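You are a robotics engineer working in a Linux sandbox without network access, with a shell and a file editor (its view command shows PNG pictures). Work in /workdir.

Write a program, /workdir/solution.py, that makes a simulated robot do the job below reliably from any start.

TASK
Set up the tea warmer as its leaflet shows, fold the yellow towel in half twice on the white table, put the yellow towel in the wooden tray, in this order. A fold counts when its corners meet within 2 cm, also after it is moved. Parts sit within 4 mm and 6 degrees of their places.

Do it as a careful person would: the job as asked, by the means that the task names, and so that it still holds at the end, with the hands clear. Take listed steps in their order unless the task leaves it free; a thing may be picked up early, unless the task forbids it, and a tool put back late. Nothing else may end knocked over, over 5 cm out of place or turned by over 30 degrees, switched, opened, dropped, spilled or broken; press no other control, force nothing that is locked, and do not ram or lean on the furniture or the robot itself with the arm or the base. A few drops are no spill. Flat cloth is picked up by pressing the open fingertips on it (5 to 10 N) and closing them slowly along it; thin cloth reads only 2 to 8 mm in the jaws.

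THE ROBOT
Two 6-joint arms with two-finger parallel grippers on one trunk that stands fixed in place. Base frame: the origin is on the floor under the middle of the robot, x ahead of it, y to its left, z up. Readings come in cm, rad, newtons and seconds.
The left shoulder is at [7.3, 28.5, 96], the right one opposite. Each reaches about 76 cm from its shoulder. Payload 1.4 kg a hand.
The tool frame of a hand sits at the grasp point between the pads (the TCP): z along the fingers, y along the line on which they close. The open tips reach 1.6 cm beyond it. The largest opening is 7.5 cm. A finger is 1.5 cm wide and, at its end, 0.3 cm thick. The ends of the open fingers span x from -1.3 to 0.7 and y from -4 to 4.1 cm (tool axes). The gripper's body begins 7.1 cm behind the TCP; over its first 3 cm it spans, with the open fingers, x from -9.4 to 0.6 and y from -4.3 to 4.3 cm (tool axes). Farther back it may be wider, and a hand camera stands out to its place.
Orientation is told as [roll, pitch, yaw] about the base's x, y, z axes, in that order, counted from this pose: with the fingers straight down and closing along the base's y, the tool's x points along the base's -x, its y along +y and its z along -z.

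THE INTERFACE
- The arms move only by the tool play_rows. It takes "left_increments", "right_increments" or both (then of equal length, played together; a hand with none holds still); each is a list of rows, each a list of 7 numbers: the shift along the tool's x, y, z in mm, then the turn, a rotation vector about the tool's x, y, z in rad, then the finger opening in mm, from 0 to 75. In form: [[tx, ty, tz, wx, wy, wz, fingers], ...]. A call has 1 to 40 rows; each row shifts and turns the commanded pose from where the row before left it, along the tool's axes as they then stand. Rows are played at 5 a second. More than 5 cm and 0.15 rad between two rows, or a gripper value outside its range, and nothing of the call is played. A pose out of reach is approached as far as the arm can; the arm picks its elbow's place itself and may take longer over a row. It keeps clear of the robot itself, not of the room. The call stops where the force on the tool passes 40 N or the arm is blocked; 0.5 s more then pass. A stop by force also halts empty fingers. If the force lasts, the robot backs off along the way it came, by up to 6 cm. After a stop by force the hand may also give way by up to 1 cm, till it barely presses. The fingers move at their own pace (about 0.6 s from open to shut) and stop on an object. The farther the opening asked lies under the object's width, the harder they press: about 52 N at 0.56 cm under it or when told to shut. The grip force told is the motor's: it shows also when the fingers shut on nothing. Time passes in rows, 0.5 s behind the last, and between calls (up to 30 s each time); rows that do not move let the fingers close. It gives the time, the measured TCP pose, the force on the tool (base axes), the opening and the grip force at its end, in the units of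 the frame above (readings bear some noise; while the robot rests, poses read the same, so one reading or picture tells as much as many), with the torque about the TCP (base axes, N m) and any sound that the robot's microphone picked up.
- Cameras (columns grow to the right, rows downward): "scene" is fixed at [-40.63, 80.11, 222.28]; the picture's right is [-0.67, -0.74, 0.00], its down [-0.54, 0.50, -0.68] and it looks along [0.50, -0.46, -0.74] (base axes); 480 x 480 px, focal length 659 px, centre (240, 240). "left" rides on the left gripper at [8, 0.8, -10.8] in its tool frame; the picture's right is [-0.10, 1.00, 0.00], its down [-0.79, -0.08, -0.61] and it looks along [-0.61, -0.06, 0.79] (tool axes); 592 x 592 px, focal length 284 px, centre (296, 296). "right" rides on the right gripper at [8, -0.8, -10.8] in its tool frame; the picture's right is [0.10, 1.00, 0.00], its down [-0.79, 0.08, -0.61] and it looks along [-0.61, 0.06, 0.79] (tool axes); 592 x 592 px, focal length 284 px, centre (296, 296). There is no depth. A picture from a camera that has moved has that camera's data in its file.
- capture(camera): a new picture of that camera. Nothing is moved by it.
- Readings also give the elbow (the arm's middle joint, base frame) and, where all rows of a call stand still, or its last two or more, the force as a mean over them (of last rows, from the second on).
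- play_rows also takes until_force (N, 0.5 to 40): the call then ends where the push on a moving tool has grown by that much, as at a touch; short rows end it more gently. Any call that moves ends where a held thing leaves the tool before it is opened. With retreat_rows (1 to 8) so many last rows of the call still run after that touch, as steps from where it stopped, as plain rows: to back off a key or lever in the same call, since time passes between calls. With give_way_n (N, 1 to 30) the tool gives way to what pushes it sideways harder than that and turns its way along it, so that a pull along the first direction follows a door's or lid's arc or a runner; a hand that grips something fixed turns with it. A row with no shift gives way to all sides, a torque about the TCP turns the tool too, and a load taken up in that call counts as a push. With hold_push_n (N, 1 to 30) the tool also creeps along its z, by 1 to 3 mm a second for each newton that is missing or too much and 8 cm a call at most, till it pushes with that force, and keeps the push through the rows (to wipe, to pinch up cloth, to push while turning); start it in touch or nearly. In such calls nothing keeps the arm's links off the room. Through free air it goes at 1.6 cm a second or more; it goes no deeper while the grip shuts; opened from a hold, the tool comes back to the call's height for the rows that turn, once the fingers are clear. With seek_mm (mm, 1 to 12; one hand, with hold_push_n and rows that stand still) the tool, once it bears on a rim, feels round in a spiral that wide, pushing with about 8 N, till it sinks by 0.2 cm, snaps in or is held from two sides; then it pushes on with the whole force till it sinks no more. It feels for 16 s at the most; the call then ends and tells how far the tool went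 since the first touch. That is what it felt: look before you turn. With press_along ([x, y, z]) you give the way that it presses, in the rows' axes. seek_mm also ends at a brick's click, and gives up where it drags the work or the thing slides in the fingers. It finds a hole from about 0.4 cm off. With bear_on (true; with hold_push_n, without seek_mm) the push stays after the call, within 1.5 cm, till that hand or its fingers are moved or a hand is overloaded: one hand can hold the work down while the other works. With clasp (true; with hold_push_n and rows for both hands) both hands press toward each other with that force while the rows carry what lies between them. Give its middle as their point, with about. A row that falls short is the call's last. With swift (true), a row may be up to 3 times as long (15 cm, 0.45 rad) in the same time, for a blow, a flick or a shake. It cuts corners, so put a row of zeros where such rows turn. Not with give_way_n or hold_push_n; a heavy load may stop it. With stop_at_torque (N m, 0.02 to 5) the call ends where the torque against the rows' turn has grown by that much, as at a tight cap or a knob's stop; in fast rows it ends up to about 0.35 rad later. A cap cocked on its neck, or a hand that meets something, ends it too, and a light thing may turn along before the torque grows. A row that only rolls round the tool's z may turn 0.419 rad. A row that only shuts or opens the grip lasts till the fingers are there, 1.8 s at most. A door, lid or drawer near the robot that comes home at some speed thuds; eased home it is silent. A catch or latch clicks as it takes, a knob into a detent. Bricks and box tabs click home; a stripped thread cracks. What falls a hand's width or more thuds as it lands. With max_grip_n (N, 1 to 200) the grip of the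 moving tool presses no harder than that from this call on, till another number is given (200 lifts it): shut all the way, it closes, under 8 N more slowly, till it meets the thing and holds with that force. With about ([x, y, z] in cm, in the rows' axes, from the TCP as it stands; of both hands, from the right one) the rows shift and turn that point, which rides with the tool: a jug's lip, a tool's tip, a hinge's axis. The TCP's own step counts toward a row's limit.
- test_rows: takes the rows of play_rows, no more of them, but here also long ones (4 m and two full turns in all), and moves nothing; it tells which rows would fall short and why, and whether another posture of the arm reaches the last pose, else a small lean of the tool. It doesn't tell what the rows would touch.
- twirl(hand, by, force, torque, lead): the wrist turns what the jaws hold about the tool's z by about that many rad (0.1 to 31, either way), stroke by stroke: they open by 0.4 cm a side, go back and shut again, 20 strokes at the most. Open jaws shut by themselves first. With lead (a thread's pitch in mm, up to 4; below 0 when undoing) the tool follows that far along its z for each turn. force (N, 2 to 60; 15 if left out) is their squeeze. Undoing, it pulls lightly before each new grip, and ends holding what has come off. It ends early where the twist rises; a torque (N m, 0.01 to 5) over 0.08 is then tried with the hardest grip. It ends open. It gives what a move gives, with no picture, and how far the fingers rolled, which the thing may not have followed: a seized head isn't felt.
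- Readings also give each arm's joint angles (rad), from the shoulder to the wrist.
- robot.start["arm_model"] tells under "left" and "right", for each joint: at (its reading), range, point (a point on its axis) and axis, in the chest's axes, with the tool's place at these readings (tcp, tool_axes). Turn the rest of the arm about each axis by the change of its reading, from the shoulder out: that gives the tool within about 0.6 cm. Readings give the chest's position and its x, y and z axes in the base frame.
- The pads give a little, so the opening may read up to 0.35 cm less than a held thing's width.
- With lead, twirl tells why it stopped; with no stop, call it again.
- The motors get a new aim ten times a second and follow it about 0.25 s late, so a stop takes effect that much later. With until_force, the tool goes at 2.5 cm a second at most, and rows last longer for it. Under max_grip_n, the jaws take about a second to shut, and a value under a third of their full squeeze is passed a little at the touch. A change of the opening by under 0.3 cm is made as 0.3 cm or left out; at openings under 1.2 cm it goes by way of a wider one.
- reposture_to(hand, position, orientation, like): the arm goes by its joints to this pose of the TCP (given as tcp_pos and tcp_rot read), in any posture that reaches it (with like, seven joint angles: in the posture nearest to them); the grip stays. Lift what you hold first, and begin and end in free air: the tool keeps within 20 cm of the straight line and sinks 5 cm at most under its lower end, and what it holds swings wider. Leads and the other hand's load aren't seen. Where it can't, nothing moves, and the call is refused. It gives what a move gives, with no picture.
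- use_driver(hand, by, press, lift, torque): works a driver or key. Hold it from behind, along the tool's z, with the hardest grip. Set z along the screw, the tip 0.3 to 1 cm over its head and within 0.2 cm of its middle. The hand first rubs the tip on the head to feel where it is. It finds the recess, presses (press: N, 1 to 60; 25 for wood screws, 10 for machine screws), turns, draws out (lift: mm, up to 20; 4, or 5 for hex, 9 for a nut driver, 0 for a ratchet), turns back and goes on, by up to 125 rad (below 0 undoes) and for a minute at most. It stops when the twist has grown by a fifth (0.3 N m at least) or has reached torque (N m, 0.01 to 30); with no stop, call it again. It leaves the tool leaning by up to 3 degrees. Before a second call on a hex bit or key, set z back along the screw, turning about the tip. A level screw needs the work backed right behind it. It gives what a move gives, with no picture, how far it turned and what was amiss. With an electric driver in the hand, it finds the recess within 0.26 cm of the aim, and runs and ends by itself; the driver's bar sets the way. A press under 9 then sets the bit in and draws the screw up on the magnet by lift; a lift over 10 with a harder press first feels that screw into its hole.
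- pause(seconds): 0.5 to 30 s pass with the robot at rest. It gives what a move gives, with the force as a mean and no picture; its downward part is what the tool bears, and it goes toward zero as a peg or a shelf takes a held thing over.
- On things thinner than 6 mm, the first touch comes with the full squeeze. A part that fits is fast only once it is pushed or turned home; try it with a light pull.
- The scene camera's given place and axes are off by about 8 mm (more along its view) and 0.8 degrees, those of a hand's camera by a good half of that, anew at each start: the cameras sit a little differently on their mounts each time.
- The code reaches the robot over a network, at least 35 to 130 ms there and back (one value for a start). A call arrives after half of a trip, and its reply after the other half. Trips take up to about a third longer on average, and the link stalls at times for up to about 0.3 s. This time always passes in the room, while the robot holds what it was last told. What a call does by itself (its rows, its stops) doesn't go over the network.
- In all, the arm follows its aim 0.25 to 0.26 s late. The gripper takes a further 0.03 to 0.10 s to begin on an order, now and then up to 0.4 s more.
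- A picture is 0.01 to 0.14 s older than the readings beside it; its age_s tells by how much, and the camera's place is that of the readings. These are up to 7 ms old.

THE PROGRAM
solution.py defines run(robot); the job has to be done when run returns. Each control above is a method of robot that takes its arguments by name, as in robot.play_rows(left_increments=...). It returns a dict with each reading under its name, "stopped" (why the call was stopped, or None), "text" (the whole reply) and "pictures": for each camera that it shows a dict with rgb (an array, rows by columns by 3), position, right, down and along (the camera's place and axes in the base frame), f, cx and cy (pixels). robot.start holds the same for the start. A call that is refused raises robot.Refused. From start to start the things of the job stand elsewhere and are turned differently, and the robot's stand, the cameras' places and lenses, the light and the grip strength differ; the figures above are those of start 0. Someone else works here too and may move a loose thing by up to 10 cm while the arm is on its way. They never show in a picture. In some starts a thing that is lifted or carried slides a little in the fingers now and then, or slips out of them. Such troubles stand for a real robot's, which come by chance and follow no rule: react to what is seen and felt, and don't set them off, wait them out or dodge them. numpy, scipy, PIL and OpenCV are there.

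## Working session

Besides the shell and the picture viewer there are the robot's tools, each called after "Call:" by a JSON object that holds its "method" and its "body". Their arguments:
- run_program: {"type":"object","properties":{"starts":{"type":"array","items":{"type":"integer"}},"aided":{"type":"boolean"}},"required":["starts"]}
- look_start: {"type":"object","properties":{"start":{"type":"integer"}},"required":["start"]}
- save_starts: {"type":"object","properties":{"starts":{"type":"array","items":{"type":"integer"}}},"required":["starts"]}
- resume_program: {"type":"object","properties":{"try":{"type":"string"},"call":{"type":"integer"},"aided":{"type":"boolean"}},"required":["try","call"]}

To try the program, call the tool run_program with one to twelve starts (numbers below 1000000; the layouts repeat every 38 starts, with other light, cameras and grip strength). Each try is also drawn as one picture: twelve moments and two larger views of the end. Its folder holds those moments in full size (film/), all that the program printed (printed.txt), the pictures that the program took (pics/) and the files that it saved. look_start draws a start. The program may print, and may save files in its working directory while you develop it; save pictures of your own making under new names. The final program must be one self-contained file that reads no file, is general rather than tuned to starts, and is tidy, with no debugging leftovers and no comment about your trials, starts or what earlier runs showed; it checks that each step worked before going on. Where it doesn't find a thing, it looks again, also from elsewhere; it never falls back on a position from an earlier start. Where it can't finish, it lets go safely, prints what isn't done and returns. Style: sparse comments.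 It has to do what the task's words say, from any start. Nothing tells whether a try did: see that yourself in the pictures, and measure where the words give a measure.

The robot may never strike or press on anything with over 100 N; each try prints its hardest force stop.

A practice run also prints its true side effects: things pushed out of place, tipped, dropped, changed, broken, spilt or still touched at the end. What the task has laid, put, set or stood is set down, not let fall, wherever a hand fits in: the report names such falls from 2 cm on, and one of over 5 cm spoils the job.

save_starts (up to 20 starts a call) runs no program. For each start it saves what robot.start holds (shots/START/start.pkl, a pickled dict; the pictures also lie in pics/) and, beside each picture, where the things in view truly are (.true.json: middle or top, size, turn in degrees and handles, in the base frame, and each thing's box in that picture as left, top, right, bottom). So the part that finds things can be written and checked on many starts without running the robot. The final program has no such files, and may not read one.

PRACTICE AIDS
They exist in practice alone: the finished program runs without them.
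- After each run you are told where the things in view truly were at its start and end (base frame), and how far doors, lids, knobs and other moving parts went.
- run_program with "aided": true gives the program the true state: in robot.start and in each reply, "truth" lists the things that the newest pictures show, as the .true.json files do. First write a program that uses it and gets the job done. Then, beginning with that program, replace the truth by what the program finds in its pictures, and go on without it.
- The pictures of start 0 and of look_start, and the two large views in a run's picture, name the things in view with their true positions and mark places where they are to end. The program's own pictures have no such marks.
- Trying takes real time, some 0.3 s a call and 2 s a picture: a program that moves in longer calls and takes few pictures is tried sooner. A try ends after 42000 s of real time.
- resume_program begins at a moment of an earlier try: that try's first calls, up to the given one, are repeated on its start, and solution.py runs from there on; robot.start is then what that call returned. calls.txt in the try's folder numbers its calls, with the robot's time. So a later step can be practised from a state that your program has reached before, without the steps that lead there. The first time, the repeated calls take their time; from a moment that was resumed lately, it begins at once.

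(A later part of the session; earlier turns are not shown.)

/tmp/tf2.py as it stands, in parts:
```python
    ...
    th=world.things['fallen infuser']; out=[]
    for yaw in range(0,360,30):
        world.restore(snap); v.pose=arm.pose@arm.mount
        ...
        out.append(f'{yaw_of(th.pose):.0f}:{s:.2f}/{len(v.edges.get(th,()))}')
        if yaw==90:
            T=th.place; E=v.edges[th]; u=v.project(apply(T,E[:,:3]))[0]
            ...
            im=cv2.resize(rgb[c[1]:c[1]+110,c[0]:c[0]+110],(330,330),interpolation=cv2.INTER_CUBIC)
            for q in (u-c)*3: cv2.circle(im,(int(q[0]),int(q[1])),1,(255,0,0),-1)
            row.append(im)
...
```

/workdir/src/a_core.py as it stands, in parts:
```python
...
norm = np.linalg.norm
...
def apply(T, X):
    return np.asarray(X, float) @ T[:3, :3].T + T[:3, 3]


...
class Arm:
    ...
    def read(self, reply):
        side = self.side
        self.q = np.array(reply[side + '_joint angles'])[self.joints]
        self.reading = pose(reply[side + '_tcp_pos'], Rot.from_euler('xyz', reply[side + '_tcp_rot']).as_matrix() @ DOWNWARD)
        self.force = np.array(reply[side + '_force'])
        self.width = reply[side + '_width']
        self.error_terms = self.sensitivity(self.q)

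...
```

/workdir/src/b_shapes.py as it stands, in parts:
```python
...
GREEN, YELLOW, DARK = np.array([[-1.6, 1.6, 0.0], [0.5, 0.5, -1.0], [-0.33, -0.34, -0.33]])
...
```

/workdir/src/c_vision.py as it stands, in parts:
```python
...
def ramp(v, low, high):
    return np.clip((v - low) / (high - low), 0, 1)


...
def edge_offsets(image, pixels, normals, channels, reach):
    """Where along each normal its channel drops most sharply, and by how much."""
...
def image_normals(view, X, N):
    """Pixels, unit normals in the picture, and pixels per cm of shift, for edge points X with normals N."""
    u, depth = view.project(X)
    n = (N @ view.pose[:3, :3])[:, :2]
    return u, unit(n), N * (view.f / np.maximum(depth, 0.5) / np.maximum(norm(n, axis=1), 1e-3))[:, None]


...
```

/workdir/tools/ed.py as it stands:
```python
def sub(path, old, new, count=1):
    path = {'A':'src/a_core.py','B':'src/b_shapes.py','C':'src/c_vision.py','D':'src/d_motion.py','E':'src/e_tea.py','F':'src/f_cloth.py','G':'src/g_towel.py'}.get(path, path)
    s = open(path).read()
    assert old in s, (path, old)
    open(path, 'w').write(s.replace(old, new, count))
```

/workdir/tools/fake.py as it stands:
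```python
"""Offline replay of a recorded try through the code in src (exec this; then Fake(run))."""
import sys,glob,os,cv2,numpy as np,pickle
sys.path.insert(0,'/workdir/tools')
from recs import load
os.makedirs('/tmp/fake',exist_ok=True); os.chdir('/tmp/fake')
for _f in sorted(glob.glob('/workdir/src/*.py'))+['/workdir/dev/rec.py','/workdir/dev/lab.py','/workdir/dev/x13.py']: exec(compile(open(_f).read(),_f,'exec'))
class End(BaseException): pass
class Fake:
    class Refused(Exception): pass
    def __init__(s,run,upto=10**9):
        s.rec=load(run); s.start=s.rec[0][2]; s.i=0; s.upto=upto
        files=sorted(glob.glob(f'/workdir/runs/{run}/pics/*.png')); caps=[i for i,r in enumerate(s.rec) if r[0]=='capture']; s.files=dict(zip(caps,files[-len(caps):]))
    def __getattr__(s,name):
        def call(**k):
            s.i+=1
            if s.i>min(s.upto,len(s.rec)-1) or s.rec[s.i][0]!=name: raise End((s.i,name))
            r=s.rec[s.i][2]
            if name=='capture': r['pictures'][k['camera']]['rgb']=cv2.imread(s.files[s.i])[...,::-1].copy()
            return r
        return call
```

View /workdir/view/m.png

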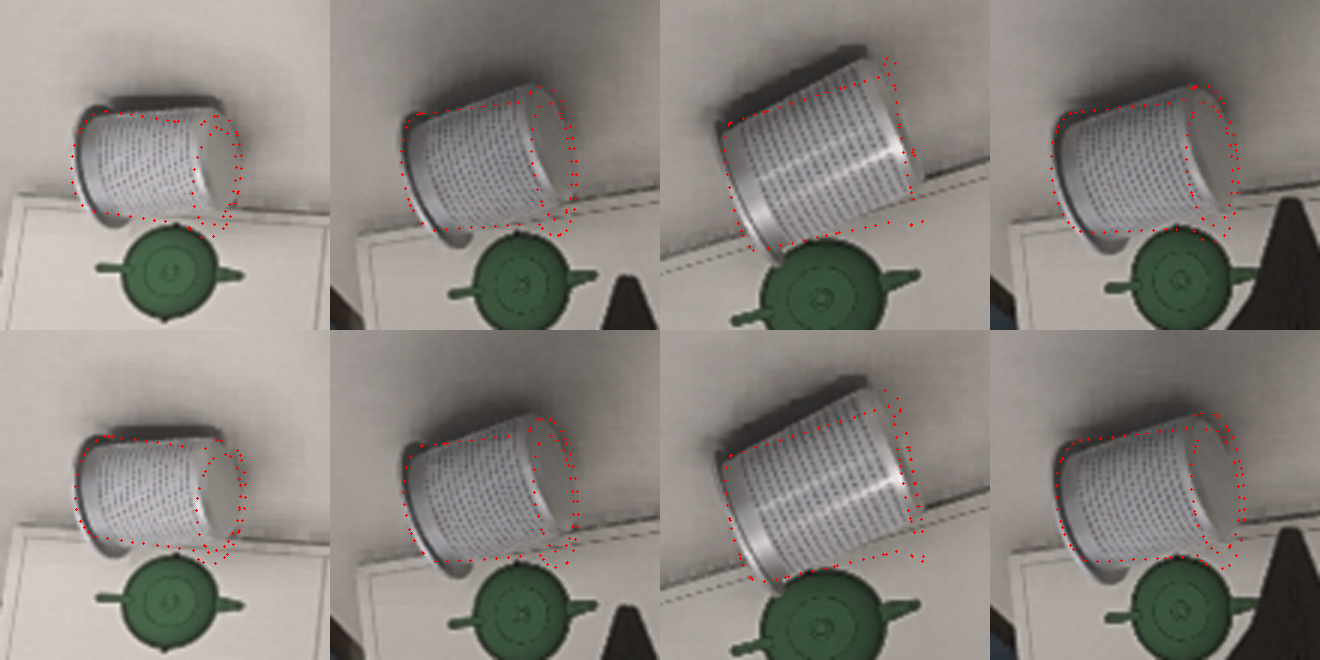

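```bash
cd /workdir; sed -i 's/if yaw==90:/if yaw==270:/; s/for yaw in range(0,360,30):/for yaw in (90,270):/' /tmp/tf2.py; python - <<'EOF'
s=open('/tmp/tf2.py').read()
s=s.replace("for q in (u-c)*3: cv2.circle(im,(int(q[0]),int(q[1])),1,(255,0,0),-1)","""u,n,a=image_normals(v,apply(T,E[:,:3]),E[:,3:6]@T[:3,:3].T); e,b=edge_offsets(v.image,u,n,E[:,6:],np.full(len(E),3.)); ok=(b>.04)&(abs(e)<.6+1.5*np.hypot(.35,.025*norm(a,axis=1)))
            for q,k in zip((u-c)*3,ok): cv2.circle(im,(int(q[0]),int(q[1])),2,(0,0,255) if k else (255,0,0),-1)""")
open('/tmp/tf2.py','w').write(s)
EOF
python /tmp/tf2.py
```

```text
blue 150 90:0.29/69 -87:0.59/56
blue 156 90:0.19/75 -87:0.57/67
blue 166 91:0.23/64 -83:0.57/68
blue 176 91:0.23/80 -88:0.52/69
blue 186 93:0.29/62 -83:0.63/75
either 150 91:0.45/74 -84:0.69/59
either 156 90:0.36/77 -86:0.58/64
either 166 92:0.34/82 -84:0.71/79
either 176 93:0.36/83 -87:0.53/66
either 186 90:0.37/73 -84:0.73/73
```

View /workdir/view/m.png

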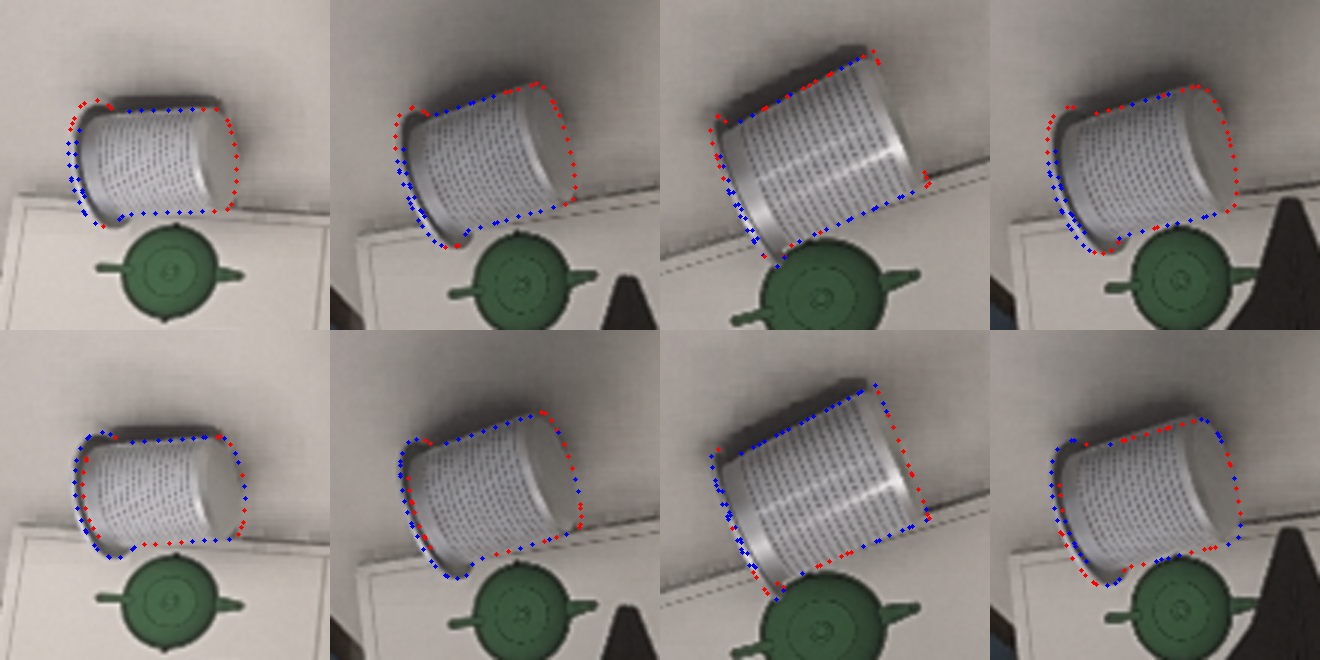

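```bash
cd /workdir; rm -rf dev/src_fall; cp -r src dev/src_fall; for f in a_core b_shapes c_vision d_motion e_tea; do diff -q dev/src_098/$f.py src/$f.py; done; cp dev/src_098/b_shapes.py src/; python - <<'EOF'
import sys; sys.path.insert(0,'tools')
from ed import sub
sub('C',"""                'steel': ramp(-yellow, 0.0, 0.05) * ramp(level, 0.2, 0.35) * ramp(-yellow, 0.25, 0.15),
""","")
sub('C',"""np.array([0.4, -0.5, -0.5]), 'steel': -3 * YELLOW}""","np.array([0.4, -0.5, -0.5])}")
sub('C',"('green', 'brown', 'steel')","('green', 'brown')")
sub('C',"range(0, thing.symmetry, 30 if thing.colour == 'steel' else 180)","range(0, thing.symmetry, 180)")
EOF
diff dev/src_098/c_vision.py src/c_vision.py; cat src/f_cloth.py; sed -n 1,250p src/g_towel.py
```

```text
Files dev/src_098/a_core.py and src/a_core.py differ
Files dev/src_098/b_shapes.py and src/b_shapes.py differ
Files dev/src_098/c_vision.py and src/c_vision.py differ
Files dev/src_098/e_tea.py and src/e_tea.py differ
378c378
<         return yaws[np.argmax(scores)], np.max(scores)
---
>         return yaws[np.argmax(scores)]
394,396c394,396
<         """The poses that a scan round the part's axis suggests."""
<         yaw = self.scan_yaw(view, arm, thing)[0] if thing.name != 'tray' else 0.0
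<         return [pose(thing.pose[:3, 3], turn(UP * np.radians(yaw + flip))) for flip in range(0, thing.symmetry, 180)]
---
>         """The ways in which the part may be turned."""
>         yaw = self.scan_yaw(view, arm, thing) if thing.colour in ('green', 'black') else 0.0
>         return [upright(thing.pose[:3, 3], yaw + more) for more in range(0, thing.symmetry, 180)]


# ---------------------------------------------------------------- seeing the towel

MAP_ORIGIN, MAP_STEP, MAP_SHAPE = np.array([15.0, -45.0]), 0.15, (440, 720)
BY_OUTLINE = (('cloth', 1.0, 6.0), ('cloth', 0.25, 1.5))
BY_PATTERN = (('yellow', 0.2, 2.0), ('yellow', 0.05, 0.5))


def map_points(cells):
    return MAP_ORIGIN + np.asarray(cells) * MAP_STEP


def turned(points, degrees):
    return points @ turn(UP * np.radians(degrees))[:2, :2].T


def disc(radius):
    size = 2 * int(radius / MAP_STEP) + 1
    return cv2.getStructuringElement(cv2.MORPH_ELLIPSE, (size, size))


def morph(mask, operation, radius):
    return cv2.morphologyEx(mask.astype(np.uint8), operation, disc(radius)) > 0


def largest(mask):
    labels = ndimage.label(mask)[0]
    return mask & (labels == np.argmax(np.bincount(labels.ravel(), mask.ravel())))


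def not_wood(image):
    r, g, b = cv2.split(image)
    return r - g - 0.55 * ((r + g) / 2 - b) < 0.025 * (r + g + b)


class Plan:
    """A picture laid on a level plane, rows along x and columns along y, with the towel marked."""

    def __init__(self, view, free, z, brink):
        u, depth = view.project(np.insert(map_points(np.moveaxis(np.indices(MAP_SHAPE), 0, -1)), 2, z, axis=-1))
        self.seen = (depth > 1) & lookup(free, u, False)
        self.image = cv2.GaussianBlur(cv2.remap(view.image, (u - 0.5).astype(np.float32), None, cv2.INTER_LINEAR), (0, 0), 0.8)
        r, g, b = cv2.split(self.image)
        level = (r + g + b) / 3
        self.seen &= level > 0.2
        self.seen[:int((brink - MAP_ORIGIN[0]) / MAP_STEP)] = False
        yellow, red = (np.where(self.seen, v / (level + 0.05), 1).astype(np.float32) for v in ((r + g) / 2 - b, r - g))
        yellow, red = (v - cv2.erode(cv2.blur(v, (5, 5)), disc(2.2)) for v in (yellow, red))
        other = morph(self.seen & ((red > 0.55 * yellow + 0.08) | (g - r > 0.12 * level)), cv2.MORPH_OPEN, 0.2)
        yellow *= self.seen & ~morph(other, cv2.MORPH_DILATE, 0.4)
        crossings = morph(yellow > 0.36, cv2.MORPH_OPEN, 0.2)
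        near = largest(morph(crossings, cv2.MORPH_DILATE, 2.2))
        stripes = morph(near & (yellow > 0.13), cv2.MORPH_OPEN, 0.2)
        self.cloth = largest(morph(morph(stripes, cv2.MORPH_CLOSE, 0.3), cv2.MORPH_CLOSE, 2.5))
        self.yellow = yellow

    def at(self, mask, points):
        cells = np.round((points - MAP_ORIGIN) / MAP_STEP).astype(int)
        return mask[tuple(np.moveaxis(np.clip(cells, 0, np.array(MAP_SHAPE) - 1), -1, 0))]

    def edge(self, point, outward, half=2.0, span=7.0):
        """How far outward of the point the cloth ends; None where that is hidden."""
        steps = np.arange(-span, span, 0.1)
        lines = point + np.arange(-half, half + 0.1, 0.25)[:, None, None] * outward[::-1] * [1, -1] + steps[:, None] * outward
        cloth, seen = self.at(self.cloth, lines), self.at(self.seen, lines)
        last = len(steps) - 1 - cloth[:, ::-1].argmax(1)
        ends = [steps[j] for i, j in enumerate(last) if j < len(steps) - 6 and seen[i, max(j - 3, 0):j + 6].all()]
        return np.percentile(ends, 70) + 0.05 if len(ends) > 4 else None

    def box(self):
        """Near left, near right, far right and far left corner of the rectangle round the cloth."""
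        box = cv2.boxPoints(cv2.minAreaRect(map_points(np.argwhere(self.cloth)).astype(np.float32)))
        return box[[np.argmax(box @ way) for way in ((-1, 1), (-1, -1), (1, -1), (1, 1))]].astype(float)

    def corner(self, corners, i, span=4.0):
        """Corner i of a rough outline as the picture shows it; None where it is hidden."""
        point, axes = corners[i], unit(corners[i] - corners[[i - 1, i - 3]])
        for _ in range(2):
            beyond = [self.edge(point - 2.6 * other, outward, 2.0, span) for outward, other in (axes, axes[::-1])]
            if None in beyond:
                return None
            point = point + beyond @ axes
        return point

    def match(self, other, point, patch, guess, angle, stages):
        """Finds a patch round the point in another plan: the point's place there, the turn and the likeness."""
        patch = patch[self.at(self.seen, point + patch)]
        for layer, step, swing in stages:
            pattern, best = self.at(getattr(self, layer), point + patch), 0.0
            shifts = guess + step * np.array(list(product(range(-7, 8), repeat=2)))
            for trial in angle + swing * np.arange(-3, 4):
                points = shifts[:, None] + turned(patch, trial)
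                seen = other.at(other.seen, points)
                count = seen.sum(1, keepdims=True)
                a, b = (seen * (v - (seen * v).sum(1, keepdims=True) / (count + 1e-9)) for v in (pattern, other.at(getattr(other, layer), points)))
                likeness = (a * b).sum(1) / (norm(a, axis=1) * norm(b, axis=1) + 1e-9) * (count[:, 0] > 0.2 * len(patch))
                if likeness.max() > best:
                    guess, angle, best = shifts[likeness.argmax()], trial, likeness.max()
        return guess, angle, best


def grid(xs, ys, step):
    return np.array(list(product(np.arange(*xs, step), np.arange(*ys, step))))


# ---------------------------------------------------------------- the towel

TOWEL_SEARCH_POSES = [(42, 28, 101, 0, 20), (44, 16, 98, -25, 25), (38, 2, 98, -30, 15), (38, 34, 96, 25, 15),
                      (48, 40, 98, 10, 30), (30, 20, 100, 0, 0)]
PRESS = 9
CLEAR = 0.6
WIDE, NARROW = 4.2, 1.8  # the stroke of the jaws that pushes up a ridge
DROOP = ((1.2, 1.5, 1.8, 2.1, 2.5, 3.0, 4.0),  # for each length that juts over the rim: how far inside and how high it ends
         (0.3, 0.9, 1.5, 1.9, 2.1, 2.2, 3.2),
         (4.0, 3.5, 2.9, 2.2, 1.5, 0.8, 0.6))


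def tip_pose(tip, *angles):
    return aim(tip - aim(0, *angles)[:3, :3] @ FINGERTIP, *angles)


def sidelong(tip, yaw, lean, roll, opening=0.0):
    """Pose of a hand that is rolled toward its left, by the tip of the lower finger."""
    R = Rot.from_euler('yxz', [-lean, -roll, yaw], degrees=True).as_matrix() @ DOWNWARD
    return pose(tip - R @ (FINGERTIP + [0, opening and opening / 2 + 0.15, 0]), R)


def tip_of(arm):
    return apply(arm.pose, FINGERTIP)


def on_table(p, height=0.0):
    return np.r_[p[:2], TABLE + height]


def bearing_of(v):
    return np.degrees(np.arctan2(v[1], v[0]))


def leftward(v):
    return v[::-1] * [-1, 1]


def ordered(corners):
    return corners[[np.argmax(corners @ way) for way in ((-1, 1), (-1, -1), (1, -1), (1, 1))]]


def sides(C):
    """Depth and width of an outline."""
    return norm([C[3] + C[2] - C[1] - C[0], C[0] + C[3] - C[1] - C[2]], axis=1) / 2


class Sheet:
    """The towel as it was surveyed, and where it lies now."""

    def __init__(self, plan, corners, height):
        self.plan, self.height = plan, height
        self.origin = self.middle = corners.mean(0)
        self.outline, self.angle = corners - self.origin, 0.0

    def place(self, offsets):
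        return self.middle + turned(offsets, self.angle)

    def follow(self, plan):
        patch = grid(*np.ptp(self.outline, axis=0)[:, None] * [-0.5, 0.5] + [-4, 4], 0.7)
        middle, angle, likeness = self.plan.match(plan, self.origin, patch, self.middle, self.angle, BY_OUTLINE)
        log('RESULT located', middle.round(1), round(angle, 1), round(likeness, 2))
        if likeness > 0.75:
            self.middle, self.angle = middle, angle
        return likeness > 0.75

    def spot(self, plan, offset, guess, bearing):
        """Where the check pattern shows that point of the sheet to be."""
        patch = turned(grid((-3, 7), (-9, 9), 0.4), bearing)
        return self.plan.match(plan, self.origin + offset, patch, guess, self.angle, BY_PATTERN)[0]


class Towel:
    def __init__(self, worker):
        self.worker, self.world, self.tray = worker, worker.world, worker.things['tray']
        self.left, self.right = worker.arms
        self.corners = self.sheet = self.size = None
        self.brink = None  # nearer than this, cloth may hang over the table's edge
        self.roll = {arm: 0.0 for arm in worker.arms}

    # -- seeing

    def plan(self, arm, view, height, brink=None):
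        hiding = [thing for thing in self.world.known() if thing.colour != 'white']
        plan = Plan(view, self.world.rendering(view, arm, hiding)[1] == 0, TABLE + height, brink or self.brink or MAP_ORIGIN[0])
        debug_plan(self, plan)
        return plan

    def see(self, arm, height=0.15):
        view = self.worker.look(arm)
        if arm is self.left and (self.tray.pose is None or self.tray in view.lost and view.sizes[self.tray] > 60):
            self.world.find(view, arm, self.tray, (25, 0), (78, 68))
        return self.plan(arm, view, height)

    def find(self):
        arm, largest_area = self.left, 0
        for distance, yaw in ((42, -45), (34, -20)):
            self.worker.travel(arm, self.worker.viewpoint(arm, self.worker.things['warmer'].pose[:3, 3] + 7 * UP, distance, yaw))
            self.worker.look(arm)
        for count, (x, y, z, yaw, lean) in enumerate(TOWEL_SEARCH_POSES):
            if count >= 4 and self.tray.pose is not None and self.corners is not None:
                return
            self.worker.travel(arm, aim((x, y, z), yaw, lean))
            plan = self.see(arm)
            arm.opening = 0.0
            if plan.cloth.sum() > max(largest_area, 3000):
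                self.corners, largest_area = plan.box(), plan.cloth.sum()
        if self.tray.pose is None or self.corners is None:
            raise Failed('cannot find the ' + ('tray' if self.tray.pose is None else 'towel'))

    def survey(self, height=0.15, tries=3):
        """Measures the towel's outline from above."""
        arm = self.left
        arm.opening = 0.0
        for yaw in (0, -20, 20)[:tries]:
            self.worker.travel(arm, self.worker.overview(arm, np.insert(self.corners, 2, TABLE, axis=1), yaw))
            plan = self.see(arm, height)
            if plan.cloth.sum() < 3000:
                self.find()
                continue
            self.corners = plan.box()
            corners = [plan.corner(self.corners, i) for i in range(4)]
            if all(corner is not None for corner in corners):
                self.corners = np.array(corners)
                debug_corners(self, 'survey')
                return plan
        debug_corners(self, 'rough')
        return plan

    def locate(self, arm):
        sheet, arm.opening = self.sheet, 0.0
        for distance, yaw in ((32, -45), (38, -20), (38, -70)):
            self.worker.travel(arm, self.worker.viewpoint(arm, on_table(sheet.middle + [2, 0]), distance, yaw * arm.sign))
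            if sheet.follow(self.see(arm, sheet.height)):
                return
        raise Moved

    # -- handling

    def lean_for(self, arm, point, yaw, least=0):
        """The least lean with which the fingertips get there."""
        leans = np.arange(least, 41, 4)
        room = arm.room([tip_pose(on_table(point, 1), yaw, lean) for lean in leans])
        return leans[np.argmax(np.r_[room[:-1], 1] > 0.08)]

    def hand_at(self, arm, point, height, yaw, least=0):
        return arm.within_reach([tip_pose(on_table(point, height), yaw, self.lean_for(arm, point, yaw, least))], FINGERTIP)[0]

    def press(self, arm, at, force=PRESS):
        self.worker.move(arm, raised(at, 2.2), 2.5)
        self.worker.settle(arm, raised(at, 0.9), 0.15, 0.4, 3)
        self.bear(arm, force)

    def bear(self, arm, force):
        """Presses down with both fingertips."""
        worker, options = self.worker, dict(hold_push_n=force, press_along=(-arm.pose[2, :3]).tolist())
        worker.jaws(arm, *[arm.opening] * 10, **options)
        slopes = [arm.pose[2, 1]]  # dev
        for _ in range(2):  # the push rolls the soft wrist, and one fingertip would not bear
            slope = arm.pose[2, 1] - np.radians(self.roll[arm])
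            if abs(slope) > 0.004:
                level = nudged(arm.reading @ pose(FINGERTIP), np.r_[0, 0, 0, np.cross(UP, arm.pose[:3, 1]) * slope]) @ pose(-FINGERTIP)
                worker.play({arm: rows_between(arm.reading, [level] * 2, [arm.opening] * 2, [2, 3])}, **options)
                slopes.append(arm.pose[2, 1])  # dev
        log('   press', arm.side, self.worker.robot.n, tip_of(arm).round(1), 'slope', np.degrees(slopes).round(1), arm.force[2])

    def ease(self, arms, height=0.2):
        """The arms are soft: this takes the push off till the fingertips are just clear."""
        clear = {arm: arm.pose[2, 3] + height for arm in arms}
        for _ in range(10):
            low = [arm for arm in arms if arm.pose[2, 3] < clear[arm]]
            if not low:
                return
            self.worker.follow({arm: [raised(arm.pose, max(0.35, arm.force[2] / 4 - 1))] for arm in low}, 1.0)

    def slide_jaws(self, arms, opening, pace=3, drift=np.zeros(3)):
        """Sets the jaws slowly, while the hand shifts by the drift for each cm that they close."""
        for _ in range(3):
            count, rows = max(int(pace * max(abs(arm.width - opening) for arm in arms)), 1), {}
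            for arm in arms:
                arm.opening, widths = opening, np.r_[np.linspace(arm.width, opening, count + 1), [opening] * 3]
                steps = np.outer(-np.diff(widths), drift @ arm.pose[:3, :3])
                rows[arm] = (10 * np.c_[steps, 0 * steps, widths[1:]]).tolist()
            if not self.worker.play(rows, max_grip_n=200):
                return

    def carry(self, paths, speed):
        self.worker.follow({arm: arm.within_reach(path, FINGERTIP) for arm, path in paths.items()}, speed)
        debug_hang(self, list(paths))

    def nearer_hand(self):
        """Chooses a hand for the middle of the towel, and parks the other."""
        arm, other = sorted(self.worker.arms, key=lambda arm: norm(self.sheet.middle - arm.points[0, :2]) - 2 * arm.sign)
        self.worker.park(other)
        return arm

    def shove(self, arm, point, shift, swing=0.0):
        """Presses the open fingertips on the towel at that point, and moves and turns them."""
        worker, arm.opening, yaw = self.worker, 7.0, arm.bearing(point) - swing / 2
        lean = max(self.lean_for(arm, point, yaw), self.lean_for(arm, point + shift, yaw + swing))
        start = self.hand_at(arm, point, self.sheet.height, yaw, lean)
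        worker.travel(arm, raised(start, 4))
        self.press(arm, start, 4 + abs(swing) / 16)
        tip, move = arm.pose @ pose(FINGERTIP), np.r_[shift * 1.1, 0, 0, 0, np.radians(swing)]
        self.carry({arm: [nudged(tip, move * s) @ pose(-FINGERTIP) for s in (0.25, 0.5, 0.75, 1)]}, 1.0)
        worker.lift(arm, 6)

    def slide(self, arm, goal, angle, near=2.0, straight=7.0):
        """Slides and turns the towel on the table."""
        sheet = self.sheet
        for _ in range(6):
            if norm(goal - sheet.middle) < near and abs(angle - sheet.angle) < straight:
                return
            shift, swing = goal - sheet.middle, np.clip(1.1 * (angle - sheet.angle), -60, 60)
            self.shove(arm, sheet.middle + shift * (0.8 if abs(swing) < 10 else 0), shift, swing)
            sheet.middle, sheet.angle = sheet.middle + shift, sheet.angle + swing * 0.72
            self.locate(arm)
            result(self, 'slid %d' % swing)

    def smooth_out(self):
        """Pulls the far half of the towel away from a ridge across its middle."""
        sheet, arm = self.sheet, self.nearer_hand()
        self.shove(arm, sheet.middle + [4, 0], np.array([5.5, 0]))
        sheet.middle = sheet.middle + [3, 0]
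        self.locate(arm)
        if arm is self.right:
            self.worker.park(arm)
        log('RESULT   flattened', (truth_of(self)[0][[3, 2], 0] - truth_of(self)[0][[0, 1], 0]).round(1), round(truth_of(self)[1]['top_z'] - 74, 1))

    def lay(self, grips, way, length, end, floors, trail=1.2, stretch=0.0, tilt=35):
        """Trails the hanging cloth down that way, so that the hands' middle ends at that place."""
        axis, starts = np.cross(UP, np.r_[way, 0]), {arm: T @ pose(FINGERTIP) for arm, T in grips.items()}
        here = np.mean([T[:2, 3] for T in starts.values()], axis=0)

        def hand(arm, share, height):
            shift = end - way * trail * length * (1 - share) - here + stretch * unit(starts[arm][:2, 3] - here)
            return nudged(starts[arm], np.r_[shift, height + floors[arm] * share, axis * np.radians(tilt * share)]) @ pose(-FINGERTIP)

        self.carry({arm: [shifted(hand(arm, 0, length + 5.5), np.r_[-3 * way, 0])] for arm in grips}, 1.8)
        angles = np.radians((0, 20, 40, 55, 70, 90))
        self.carry({arm: [hand(arm, np.sin(a), 1.0 + (length - 0.5) * np.cos(a)) for a in angles] for arm in grips}, 1.0)

    def let_go(self, arms, forward, sweep=2.5, opening=3.0):
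        """Opens the fingers and brushes the ridge over as they leave."""
        self.slide_jaws(arms, opening, 1)
        steps = np.c_[np.outer((sweep - 1, sweep, sweep + 1), forward), (0.3, 1.3, 5.0)]
        for arm in arms:
            clear = arm.pose[2, 3] + 4
```

```bash
cd /workdir; sed -n 251,630p src/g_towel.py
```

```text
            self.carry({arm: [shifted(arm.pose, step) for step in steps]}, 1.0)
            if arm.pose[2, 3] < clear:
                self.worker.lift(arm, 5)

    def press_on(self, arm, offset, bearing, bias):
        """Presses the open fingertips on either side of a point of the sheet."""
        sheet, arm.opening = self.sheet, WIDE
        self.worker.travel(arm, self.hand_at(arm, sheet.place(offset), 9, bearing + sheet.angle))
        plan, before = self.see(arm, sheet.height), sheet.middle
        if not sheet.follow(plan) or norm(sheet.middle - before) > 3:
            raise Moved
        point = sheet.spot(plan, offset, sheet.place(offset), bearing)
        self.worker.move(arm, self.hand_at(arm, point, 3, bearing + sheet.angle))
        point = sheet.spot(self.glance(arm)[0], offset, point, bearing)
        self.press(arm, self.hand_at(arm, point + bias, sheet.height, bearing + sheet.angle))
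        return point

    def glance(self, arm):
        return self.plan(arm, self.worker.picture(arm), self.sheet.height), tip_of(arm)[:2]

    def lopsided(self, arm, before, point):
        """How much more cloth has come in since an earlier glance under the finger along the tool's y than under the other."""
        plan, tip = self.glance(arm)
        amounts = []
        for outward in np.outer((1, -1), unit(arm.pose[:2, 1])):
            place = before.match(plan, point, turned(grid((3.5, 10), (-4, 4), 0.3), bearing_of(outward)), tip, 0, BY_PATTERN)[0]
            amounts.append((tip - place) @ outward)
        log('RESULT fed', arm.side, round(self.roll[arm], 1), np.array(amounts))
        return amounts[0] - amounts[1]

    def seat(self, arm, offset, bearing):
        """Presses on the sheet, till the place is right and a short stroke of the jaws shows that both fingertips bear."""
        gain, last, bias = 1.0, 0.0, np.zeros(2)
        for _ in range(8):
            point = self.press_on(arm, offset, bearing, bias)
            plan, tip = self.glance(arm)
            miss = self.sheet.spot(plan, offset, point, bearing) - tip
            log('RESULT miss', arm.side, miss, bias)
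            if abs(miss @ arm.pose[:2, 1]) > 0.3:
                bias = np.clip(bias + 0.7 * miss, -1, 1)
            else:
                self.slide_jaws([arm], WIDE - 0.9)
                slip = np.clip(self.lopsided(arm, plan, tip) / 0.9, -1, 1)
                if abs(slip) < 0.4:
                    return plan, tip
                self.slide_jaws([arm], WIDE)
                gain *= 0.6 if slip * last < 0 else 1
                self.roll[arm], last = self.roll[arm] + gain * slip, slip
            self.worker.lift(arm, 6)
        raise Failed('cannot get a hold on the towel')

    def gather(self, offsets, bearing):
        """Pushes up a ridge between two points of the sheet, and grips it at both; false if that came out uneven."""
        arms = list(offsets)
        before = {arm: self.seat(arm, offsets[arm], bearing - 90 * arm.sign) for arm in arms}
        self.slide_jaws(arms, NARROW)
        slips = {arm: self.lopsided(arm, *before[arm]) for arm in arms}
        self.ease(arms, CLEAR)
        if max(map(abs, slips.values())) < 0.7:
            self.slide_jaws(arms, 0.0)
            self.carry({arm: [raised(arm.pose, 2)] for arm in arms}, 1.0)
            misfits = [self.uneven(arm, self.sheet.place(offsets[arm]) - self.sheet.middle) for arm in arms]
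            C = truth_of(self)[0]  # dev
            log('RESULT held', [arm.width for arm in arms], 'seen', np.round(misfits, 1), 'true', np.round([2 * tip_of(arms[0])[0] - C[0, 0] - C[3, 0], 2 * tip_of(arms[1])[0] - C[1, 0] - C[2, 0]], 1), 'span', (C[[3, 2], 0] - C[[0, 1], 0]).round(1), 'y', (C[[0, 1], 1] - C[[3, 2], 1]).round(1))
            if max(misfits) < 1.0 and min(arm.width for arm in arms) > 0.12 and not debug_again(self):
                return True
            self.carry({arm: [raised(arm.pose, -1.5)] for arm in arms}, 1.0)
        self.slide_jaws(arms, WIDE, 1)
        for arm in arms:
            self.roll[arm] += 0.3 * slips[arm]
            self.worker.lift(arm, 6)
        return False

    def uneven(self, arm, outward):
        """How much farther the gathered towel reaches on one side of the fingers than on the other."""
        plan, tip = self.plan(arm, self.worker.picture(arm), 0.15, MAP_ORIGIN[0]), tip_of(arm)[:2]
        outward, length = unit(outward), self.size[0] / 2 - 2.5
        near, far = (plan.edge(tip - 1.5 * outward + length * way, way, span=4.5) for way in np.outer((1, -1), arm.sign * leftward(outward)))
        log('RESULT ends', near, far)
        ends = [2 * end for end in (near, far) if end is not None]  # one may be hidden, or hang over the table's edge
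        return min(map(abs, ends + ([near - far] if len(ends) == 2 else [])), default=0.0)

    def rim(self, x):
        """The point of the inner edge of the tray's right wall at that x, and the way into the tray."""
        inward = heading(wrap(yaw_of(self.tray.pose), 180) + 90)[:2]
        point = self.tray.pose[:2, 3] - 9.9 * inward
        return point - leftward(inward) * (x - point[0]) / inward[1], inward

    def within_both_reach(self, offsets, bearing):
        """The farthest place for the towel's middle where both hands get at it."""
        sheet = self.sheet
        point, inward = self.rim(sheet.middle[0])
        room = (point - sheet.middle) @ inward - self.size[1] / 2
        aside = room - np.clip(0.6 + room / 2, 1.2, 2.2)  # toward the tray, away from the dish
        for pull in np.arange(0, 9.5, 0.5):
            goal = sheet.middle + [-pull, aside]
            poses = [self.hand_at(arm, goal + offsets[arm], z, bearing - 90 * arm.sign) for arm in offsets for z in (0, 5)]
            if self.world.clearance(poses, 5.0).min() > 1.3 and min(-T[2, 2] for T in poses) > 0.88:
                break
        return goal

    def measure(self):
        """Surveys the spread towel; where it seems to have got shorter, it is smoothed out first."""
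        for _ in range(4):
            self.sheet = Sheet(self.survey(), self.corners, 0.15)
            if self.size is None:
                self.brink, self.size = self.corners[:2, 0].min() - 4, sides(self.corners)
            if sides(self.corners)[0] > self.size[0] - 0.8:
                return
            self.smooth_out()
            self.corners = self.sheet.place(self.sheet.outline)
        raise Failed('the towel does not lie flat')

    def lift_by_middle(self, inset=2.0, askew=12):
        """Brings the towel within reach of both hands, which then take it at the middle of its sides."""
        for _ in range(6):
            try:
                if self.sheet is None:
                    self.find()
                    self.measure()
                side = (self.sheet.outline[0] + self.sheet.outline[3]) / 2
                offsets = {arm: arm.sign * (side - inset * unit(side)) - [0.1, 0.5] for arm in self.worker.arms}
                bearing = bearing_of(side) - 90 - askew
                self.slide(self.left, self.within_both_reach(offsets, bearing), bearing_of(self.rim(0)[1]) - bearing_of(side))
                if self.gather(offsets, bearing):
                    return
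                self.smooth_out()
            except Moved:
                log('RESULT ! towel moved')
                self.worker.withdraw()
                self.sheet = None
        raise Failed('cannot gather the towel')

    def first_fold(self, jut=2.3):
        """Both hands gather a ridge across the middle, lift it and lay the hanging towel down toward the robot."""
        worker, arms = self.worker, self.worker.arms
        self.lift_by_middle()
        C = self.sheet.outline
        side, half = (C[0] + C[3]) / 2, norm(C[3] + C[2] - C[1] - C[0]) / 4
        crease = max(self.brink + 5, self.tray.pose[0, 3] - 16, 32)
        point, left = self.rim(crease + half / 2)
        forward, tips = -leftward(left), [tip_of(arm) for arm in arms]
        end = point + left * (jut - norm(side)) - forward * (half / 2 - 2)
        square = upright(np.mean(tips, axis=0), bearing_of(left) - bearing_of(tips[0] - tips[1])) @ pose(-np.mean(tips, axis=0))
        grips = {arm: raised(square @ arm.pose, -2) for arm in arms}
        self.carry({arm: [raised(arm.pose, z) for z in (0.5 * half, half + 1)] for arm in arms}, 1.8)
        self.lay(grips, -forward, half - 2, end, {self.left: 2.5, self.right: 0}, stretch=0.4)
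        self.let_go(arms, -forward, 1.5, 2.0)
        self.corners = end + np.array([(0, 1), (0, -1), (1, -1), (1, 1)]) * [half, norm(side)] @ np.array([forward, left]) - 2 * forward
        worker.park(self.right)
        self.corners = self.strip()
        if abs(sides(self.corners) - self.size * [0.5, 1] + [0, jut]).max() > 3:
            raise Failed('the first fold came out askew')

    def strip(self):
        """The once folded towel's corners, taken from the part that lies flat."""
        plan = self.survey(0.4, 1)
        point, inward = self.rim(self.corners[:, 0].mean())
        plan.cloth &= (map_points(np.moveaxis(np.indices(MAP_SHAPE), 0, -1)) - point) @ inward < -9
        C = plan.box()
        left = unit(C[0] + C[3] - C[1] - C[2])
        C[[0, 3]] += np.outer((point - C[[0, 3]]) @ inward / (left @ inward), left)
        log('RESULT strip', sides(C).round(1), C.ravel().round(1), truth_of(self)[0][:, :2].ravel())
        return C

    def jut(self, x):
        """How much of the lower layer juts over the tray's rim at that x, as seen from inside the tray."""
        view = self.worker.look(self.left, self.tray)
        (point, inward), along, lengths = self.rim(x), np.arange(-5, 5, 0.1), np.arange(1.2, 4, 0.05)
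        inside, height = (np.interp(lengths, DROOP[0], values) for values in DROOP[1:])
        places = np.r_[point, TABLE] - along[:, None, None] * np.r_[leftward(inward), 0] + np.c_[np.outer(inside, inward), height]
        cloth = not_wood(cv2.remap(view.image, (view.project(places)[0] - 0.5).astype(np.float32), None, cv2.INTER_LINEAR))
        im = view.rgb.copy()  # dev
        for q, c in zip(view.project(places)[0][::10, ::4].reshape(-1, 2), cloth[::10, ::4].ravel()): cv2.circle(im, (int(q[0]), int(q[1])), 1, (0, 0, 255) if c else (255, 0, 0), -1)  # dev
        cv2.imwrite('plan_%03d.jpg' % self.worker.robot.n, im[:330, 150:480, ::-1])  # dev
        juts = 1.2 + 0.05 * cloth.sum(1)
        log('RESULT jut', self.worker.robot.n, np.round([np.median(juts[abs(along - a) < 0.8]) for a in (-4, -2, 0, 2, 4)], 2), 'true', truth_of(self)[0][[0, 3], 0] - x, (truth_of(self)[0][[0, 3], :2] - point) @ inward, truth_of(self)[0][[0, 3], 2] - 74, 'cam', ((view.pose[:2, 3] - point) @ inward).round(1), (view.pose[2, 3] - 74).round(1))
        return np.median(juts[abs(along) < 1.5])

    def shift_strip(self, x, distance):
        """Draws the towel that much farther over the rim, or back from it."""
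        worker, arm = self.worker, self.left
        point, inward = self.rim(x + 1)
        arm.opening, at = 0.0, self.hand_at(arm, point - (9 if distance > 0 else 26) * inward, 0.4, bearing_of(inward) - 90, 12)
        worker.travel(arm, raised(at, 4))
        self.press(arm, at, 4)
        before = arm.pose  # dev
        way = inward * np.sign(distance)
        goal = shifted(arm.pose, np.r_[way * (abs(distance) + 0.3), 0])
        for _ in range(3):
            if gap(arm.pose, goal)[:2] @ way > 0.1:
                worker.move(arm, goal, 0.5)
        log('RESULT drawn', round(distance, 2), (arm.pose - before)[:3, 3])
        worker.lift(arm, 6)

    def scoop(self, x, lean, roll=55, opening=3.6, best=1.8, low=1.4):
        """Slips one finger under the end that lies on the tray's rim, and grips both layers."""
        worker, arm, missed = self.worker, self.left, False

        def hand(u, z):
            point, inward = self.rim(x)
            return sidelong(on_table(point + u * inward, z), bearing_of(inward) - 90, lean, roll, opening)

        for attempt in range(8):
            arm.opening = opening
            worker.travel(arm, hand(6, 4))
            excess = self.jut(x) - best
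            if excess > 0.4 and attempt % 4 < 3:  # a longer end droops, and the finger would only push it away
                self.shift_strip(x, -min(excess, 1.2))
            elif excess < -0.5 + 0.4 * missed and attempt % 4 < 3:
                self.shift_strip(x, 0.8)
                missed = False
            else:
                worker.move(arm, hand(3.2, 2.8))
                worker.settle(arm, hand(3.2, low), 0.2, 0.2)
                debug_scoop(self, x, 'start')
                worker.move(arm, hand(0.15, low), 0.5)
                debug_scoop(self, x, 'in')
                self.slide_jaws([arm], 0.0, 2, np.r_[self.rim(x)[1], 0] * np.cos(np.radians(roll)) / 2)
                debug_scoop(self, x, 'shut')
                if arm.width > 0.13:
                    return
                self.slide_jaws([arm], 1.5, 2)
                worker.move(arm, hand(4.5, 2.8), 0.8)
                missed = True
        raise Failed('cannot get a hold on the end of the towel')

    def overhang(self, arm, forward, hold, guess, aside=3.65):
        """How far beyond the fingertips the held flap will end, by its stripes right under the camera."""
        sheet, (plan, tip) = self.sheet, (self.see(arm, 1.3), tip_of(arm)[:2])
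        C, back = sheet.outline, (tip - apply(arm.pose, arm.mount[:3, 3])[:2]) @ forward
        left = unit(C[0] + C[3])
        point, angle = C[0] + (hold - aside) * unit(C[3] - C[0]) - (back + guess) * left, bearing_of(forward) - bearing_of(left)
        expected = tip - back * forward + aside * leftward(forward)
        place, _, likeness = sheet.plan.match(plan, sheet.origin + point, grid((-2, 5), (-3.5, 3.5), 0.25), expected, angle, BY_PATTERN)
        beyond = (place + turned(C[0] - point, angle) - tip) @ forward
        log('RESULT overhang', round(guess, 1), round(beyond, 2), (place - expected).round(2), round(likeness, 2), 'back', round(back, 1))
        return beyond if likeness > 0.4 else guess

    def second_fold(self, hold=10.4, h=9, lag=45, flap=3.9, land=1.5, sweep=4.5, aside=-1.5, stroke=1.6, brush=2.1):
        """The left hand takes the end off the rim and carries it over to the other end."""
        arm, C = self.left, self.corners.copy()
        forward, across = unit(C[1] + C[2] - C[0] - C[3]), unit(C[1] - C[2])
        yaw, lean, rolls = bearing_of(forward) + 90, 20, np.arange(15, 32, 4)
        room = arm.room([sidelong(on_table(C[2] + hold * across - 3 * forward, 3), yaw, lean, roll) for roll in rolls])
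        roll = rolls[np.argmax(np.r_[room[:-1], 1] > 0.15)]

        def hand(point, ahead, z, roll=lag):
            return sidelong(on_table(point + ahead * forward, z), yaw, lean, roll)

        self.scoop(C[3, 0] - hold - 0.2, lean)
        start = tip_of(arm)[:2]
        self.carry({arm: [hand(start, *step) for step in ((0, 6), (2, h - 1), (6, h), (16, h - 1))]}, 1.5)
        seen = self.see(arm, 0.4).corner(C, 2, 6.0)
        log('RESULT far corner', roll, C[2] - truth_of(self)[0][2, :2], seen is not None and seen - truth_of(self)[0][2, :2])
        end = (C[2] if seen is None else seen) + (hold + aside) * across
        self.carry({arm: [hand(end, -flap - 5, 4.5), hand(end, -flap - 1.8, 2.3)]}, 1.0)
        goal = end - forward * (self.overhang(arm, forward, hold, flap) - 0.45)
        plan, point, patch = self.see(arm, 0.5), end + 4 * across, turned(grid((-2, 2.5), (-2, 2.5), 0.25), bearing_of(forward))
        for _ in range(3):  # the flap may drag the lower half along
            self.carry({arm: [hand(goal, -0.2, 2.3)]}, 0.5)
            before, plan = plan, self.see(arm, 0.5)
            place, _, likeness = before.match(plan, point, patch, point + 0.7 * forward, 0, BY_PATTERN)
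            dragged = (place - point) @ forward
            log('RESULT dragged', round(dragged, 2), round(likeness, 2))
            if dragged < 0.4 or likeness < 0.7:
                break
            goal = goal + 0.8 * dragged * forward
        self.carry({arm: [hand(goal, 0, 2.1, roll), hand(goal, 0, land, roll)]}, 1.0)
        tip = tip_of(arm)  # dev
        self.let_go([arm], forward, sweep)
        log('RESULT landed', (tip - on_table(goal)).round(1), (truth_of(self)[0] - tip)[:, :2].ravel().round(1))
        result(self, 'released')
        arm.opening, edge = 0.0, end - (hold + aside - 2) * across
        self.carry({arm: [hand(edge, ahead, z, 32) for ahead, z in ((-1, 7), (-8, 6), (-7, stroke + 0.3), (0.5, stroke), (1.5, 6))]}, 1.2)
        result(self, 'stroked')
        corner = edge + across * (norm(C[1] - C[2]) - 2)
        steps = ((-8, -8, 6), (-8, -8, brush), (-4, -4, brush), (0, 0.5, brush), (1, 1, 6))
        self.carry({arm: [hand(corner + near * across, ahead, z, 20) for near, ahead, z in steps]}, 1.0)
        C[[0, 3]] = (C[[0, 3]] + C[[1, 2]]) / 2
        self.corners = C
        self.sheet = Sheet(self.survey(0.8, 1), self.corners, 0.8)
        log('RESULT folded', sides(self.corners).round(1))
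        if abs(sides(self.corners) - self.size / 2).max() > 3:
            raise Failed('the second fold came out askew')

    def turn_round(self, push=3):
        """Turns the folded towel's first crease toward the tray: drawn by that side, the layers stay together."""
        sheet = self.sheet
        C, inward, arm = self.corners, self.rim(sheet.middle[0])[1], self.nearer_hand()
        goal = sheet.middle + [np.clip(self.tray.pose[0, 3] - sheet.middle[0], -push, push), 0]
        try:
            self.slide(arm, goal, wrap(bearing_of(inward) - bearing_of(C[0] + C[1] - C[2] - C[3])), 5, 12)
        except Moved:
            self.worker.withdraw()
            return self.find()
        self.corners = ordered(sheet.place(sheet.outline))
        if arm is self.right:
            self.worker.park(arm)

    def take(self, inside, roll, opening=3.6):
        """Slips one finger along the table under the folded towel's left side, and grips all its layers."""
        worker, arm, C = self.worker, self.left, self.corners
        out, point = unit(C[0] + C[3] - C[1] - C[2]), (C[0] + C[3]) / 2
        arm.opening, yaw = 0.0, bearing_of(out) - 90
        worker.travel(arm, worker.viewpoint(arm, on_table(point - 2 * out), 22, yaw - 90))
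        beyond = self.see(arm, 0.8).edge(point, out)
        if beyond is None:
            return False
        point, arm.opening = point + out * beyond, opening

        def hand(ahead, z):
            return arm.within_reach([sidelong(on_table(point + out * ahead, z), yaw, 15, roll, opening)], FINGERTIP)[0]

        worker.travel(arm, hand(2, 5))
        worker.move(arm, hand(1.2, 2))
        worker.settle(arm, hand(1.2, 0.6), 0.2, 0.3, 2)
        push = dict(hold_push_n=2, press_along=(-arm.pose[2, :3]).tolist())
        T = arm.pose  # dev
        worker.jaws(arm, *[opening] * 6, **push)
        log('RESULT touched', round(beyond, 1), (arm.pose - T)[:3, 3], arm.force)
        worker.move(arm, shifted(arm.pose, np.r_[-out * (1.2 + inside), 0]), 0.5, **push)
        log('RESULT under', (arm.pose - T)[:3, 3], arm.force)
        debug_picture(self, arm)
        self.ease([arm])
        self.slide_jaws([arm], 0.0, 2)
        log('RESULT taken', arm.width); result(self, 'taken')
        if arm.width > 0.15:
            return True
        worker.jaws(arm, opening, opening)
        worker.move(arm, hand(2, 5))
        return False

    def into_tray(self, roll=58, inside=1.2, high=5.5, final=14.7):
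        """Draws the folded towel over the rim."""
        arm, lean = self.left, 15
        self.turn_round()
        result(self, 'turned')
        for deeper in (0, 0.5, 1.0):
            if self.take(inside + deeper, roll):
                break
            self.survey(0.8)
        else:
            raise Failed('cannot get a hold on the folded towel')
        middle = self.tray.pose[0, 3]
        rim, inward = self.rim(np.clip(tip_of(arm)[0], middle - 1, middle + 1))

        def over(u, z, roll):
            return sidelong(on_table(rim + u * inward, z), bearing_of(inward) - 90, lean, roll)

        self.carry({arm: [raised(arm.pose, 1), over(-7, 3, roll), over(-2, high, roll), over(8, high, roll)]}, 1.2)
        result(self, 'on rim')
        self.carry({arm: [over(final + 0.8, high - 0.5, roll)]}, 1.2)
        result(self, 'inside')
        self.carry({arm: [over(final + 0.2, 3, 25), over(final, 1.8, 20)]}, 1.0)
        self.slide_jaws([arm], 1.6, 1)
        self.carry({arm: [shifted(arm.pose, np.r_[inward * u, z]) for u, z in ((1, 1.5), (3.5, 3.5), (5, 8))]}, 1.0)
        log('RESULT tail', ((truth_of(self)[0][:, :2] - rim) @ inward).round(1), truth_of(self)[0][:, 2] - 74)
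        for _ in range(3):
            covered, draped = self.in_tray()
            log('RESULT in tray', round(covered, 2), round(draped, 2))
            if covered < 0.3:
                break
            if draped < 0.1:
                return
            self.shove(arm, self.tray.pose[:2, 3] + inward, 2 * inward)
        raise Failed('the towel does not lie inside the tray')

    def in_tray(self):
        """The shares of the tray's floor and of its right wall's top that are covered."""
        arm, (point, inward) = self.left, self.rim(self.tray.pose[0, 3])
        arm.opening = 0.0
        self.worker.travel(arm, self.worker.viewpoint(arm, on_table(point + 5 * inward), 28, 20))
        view, axes = self.worker.look(arm), np.array([leftward(inward), inward])
        places = (np.insert(point + grid((-12, 12), across, 0.3) @ axes, 2, TABLE + z, axis=1) for across, z in (((1, 19), 1), ((-0.4, -0.2), 2.5)))
        return [np.mean(lookup(not_wood(view.image), view.project(X)[0])) for X in places]
```

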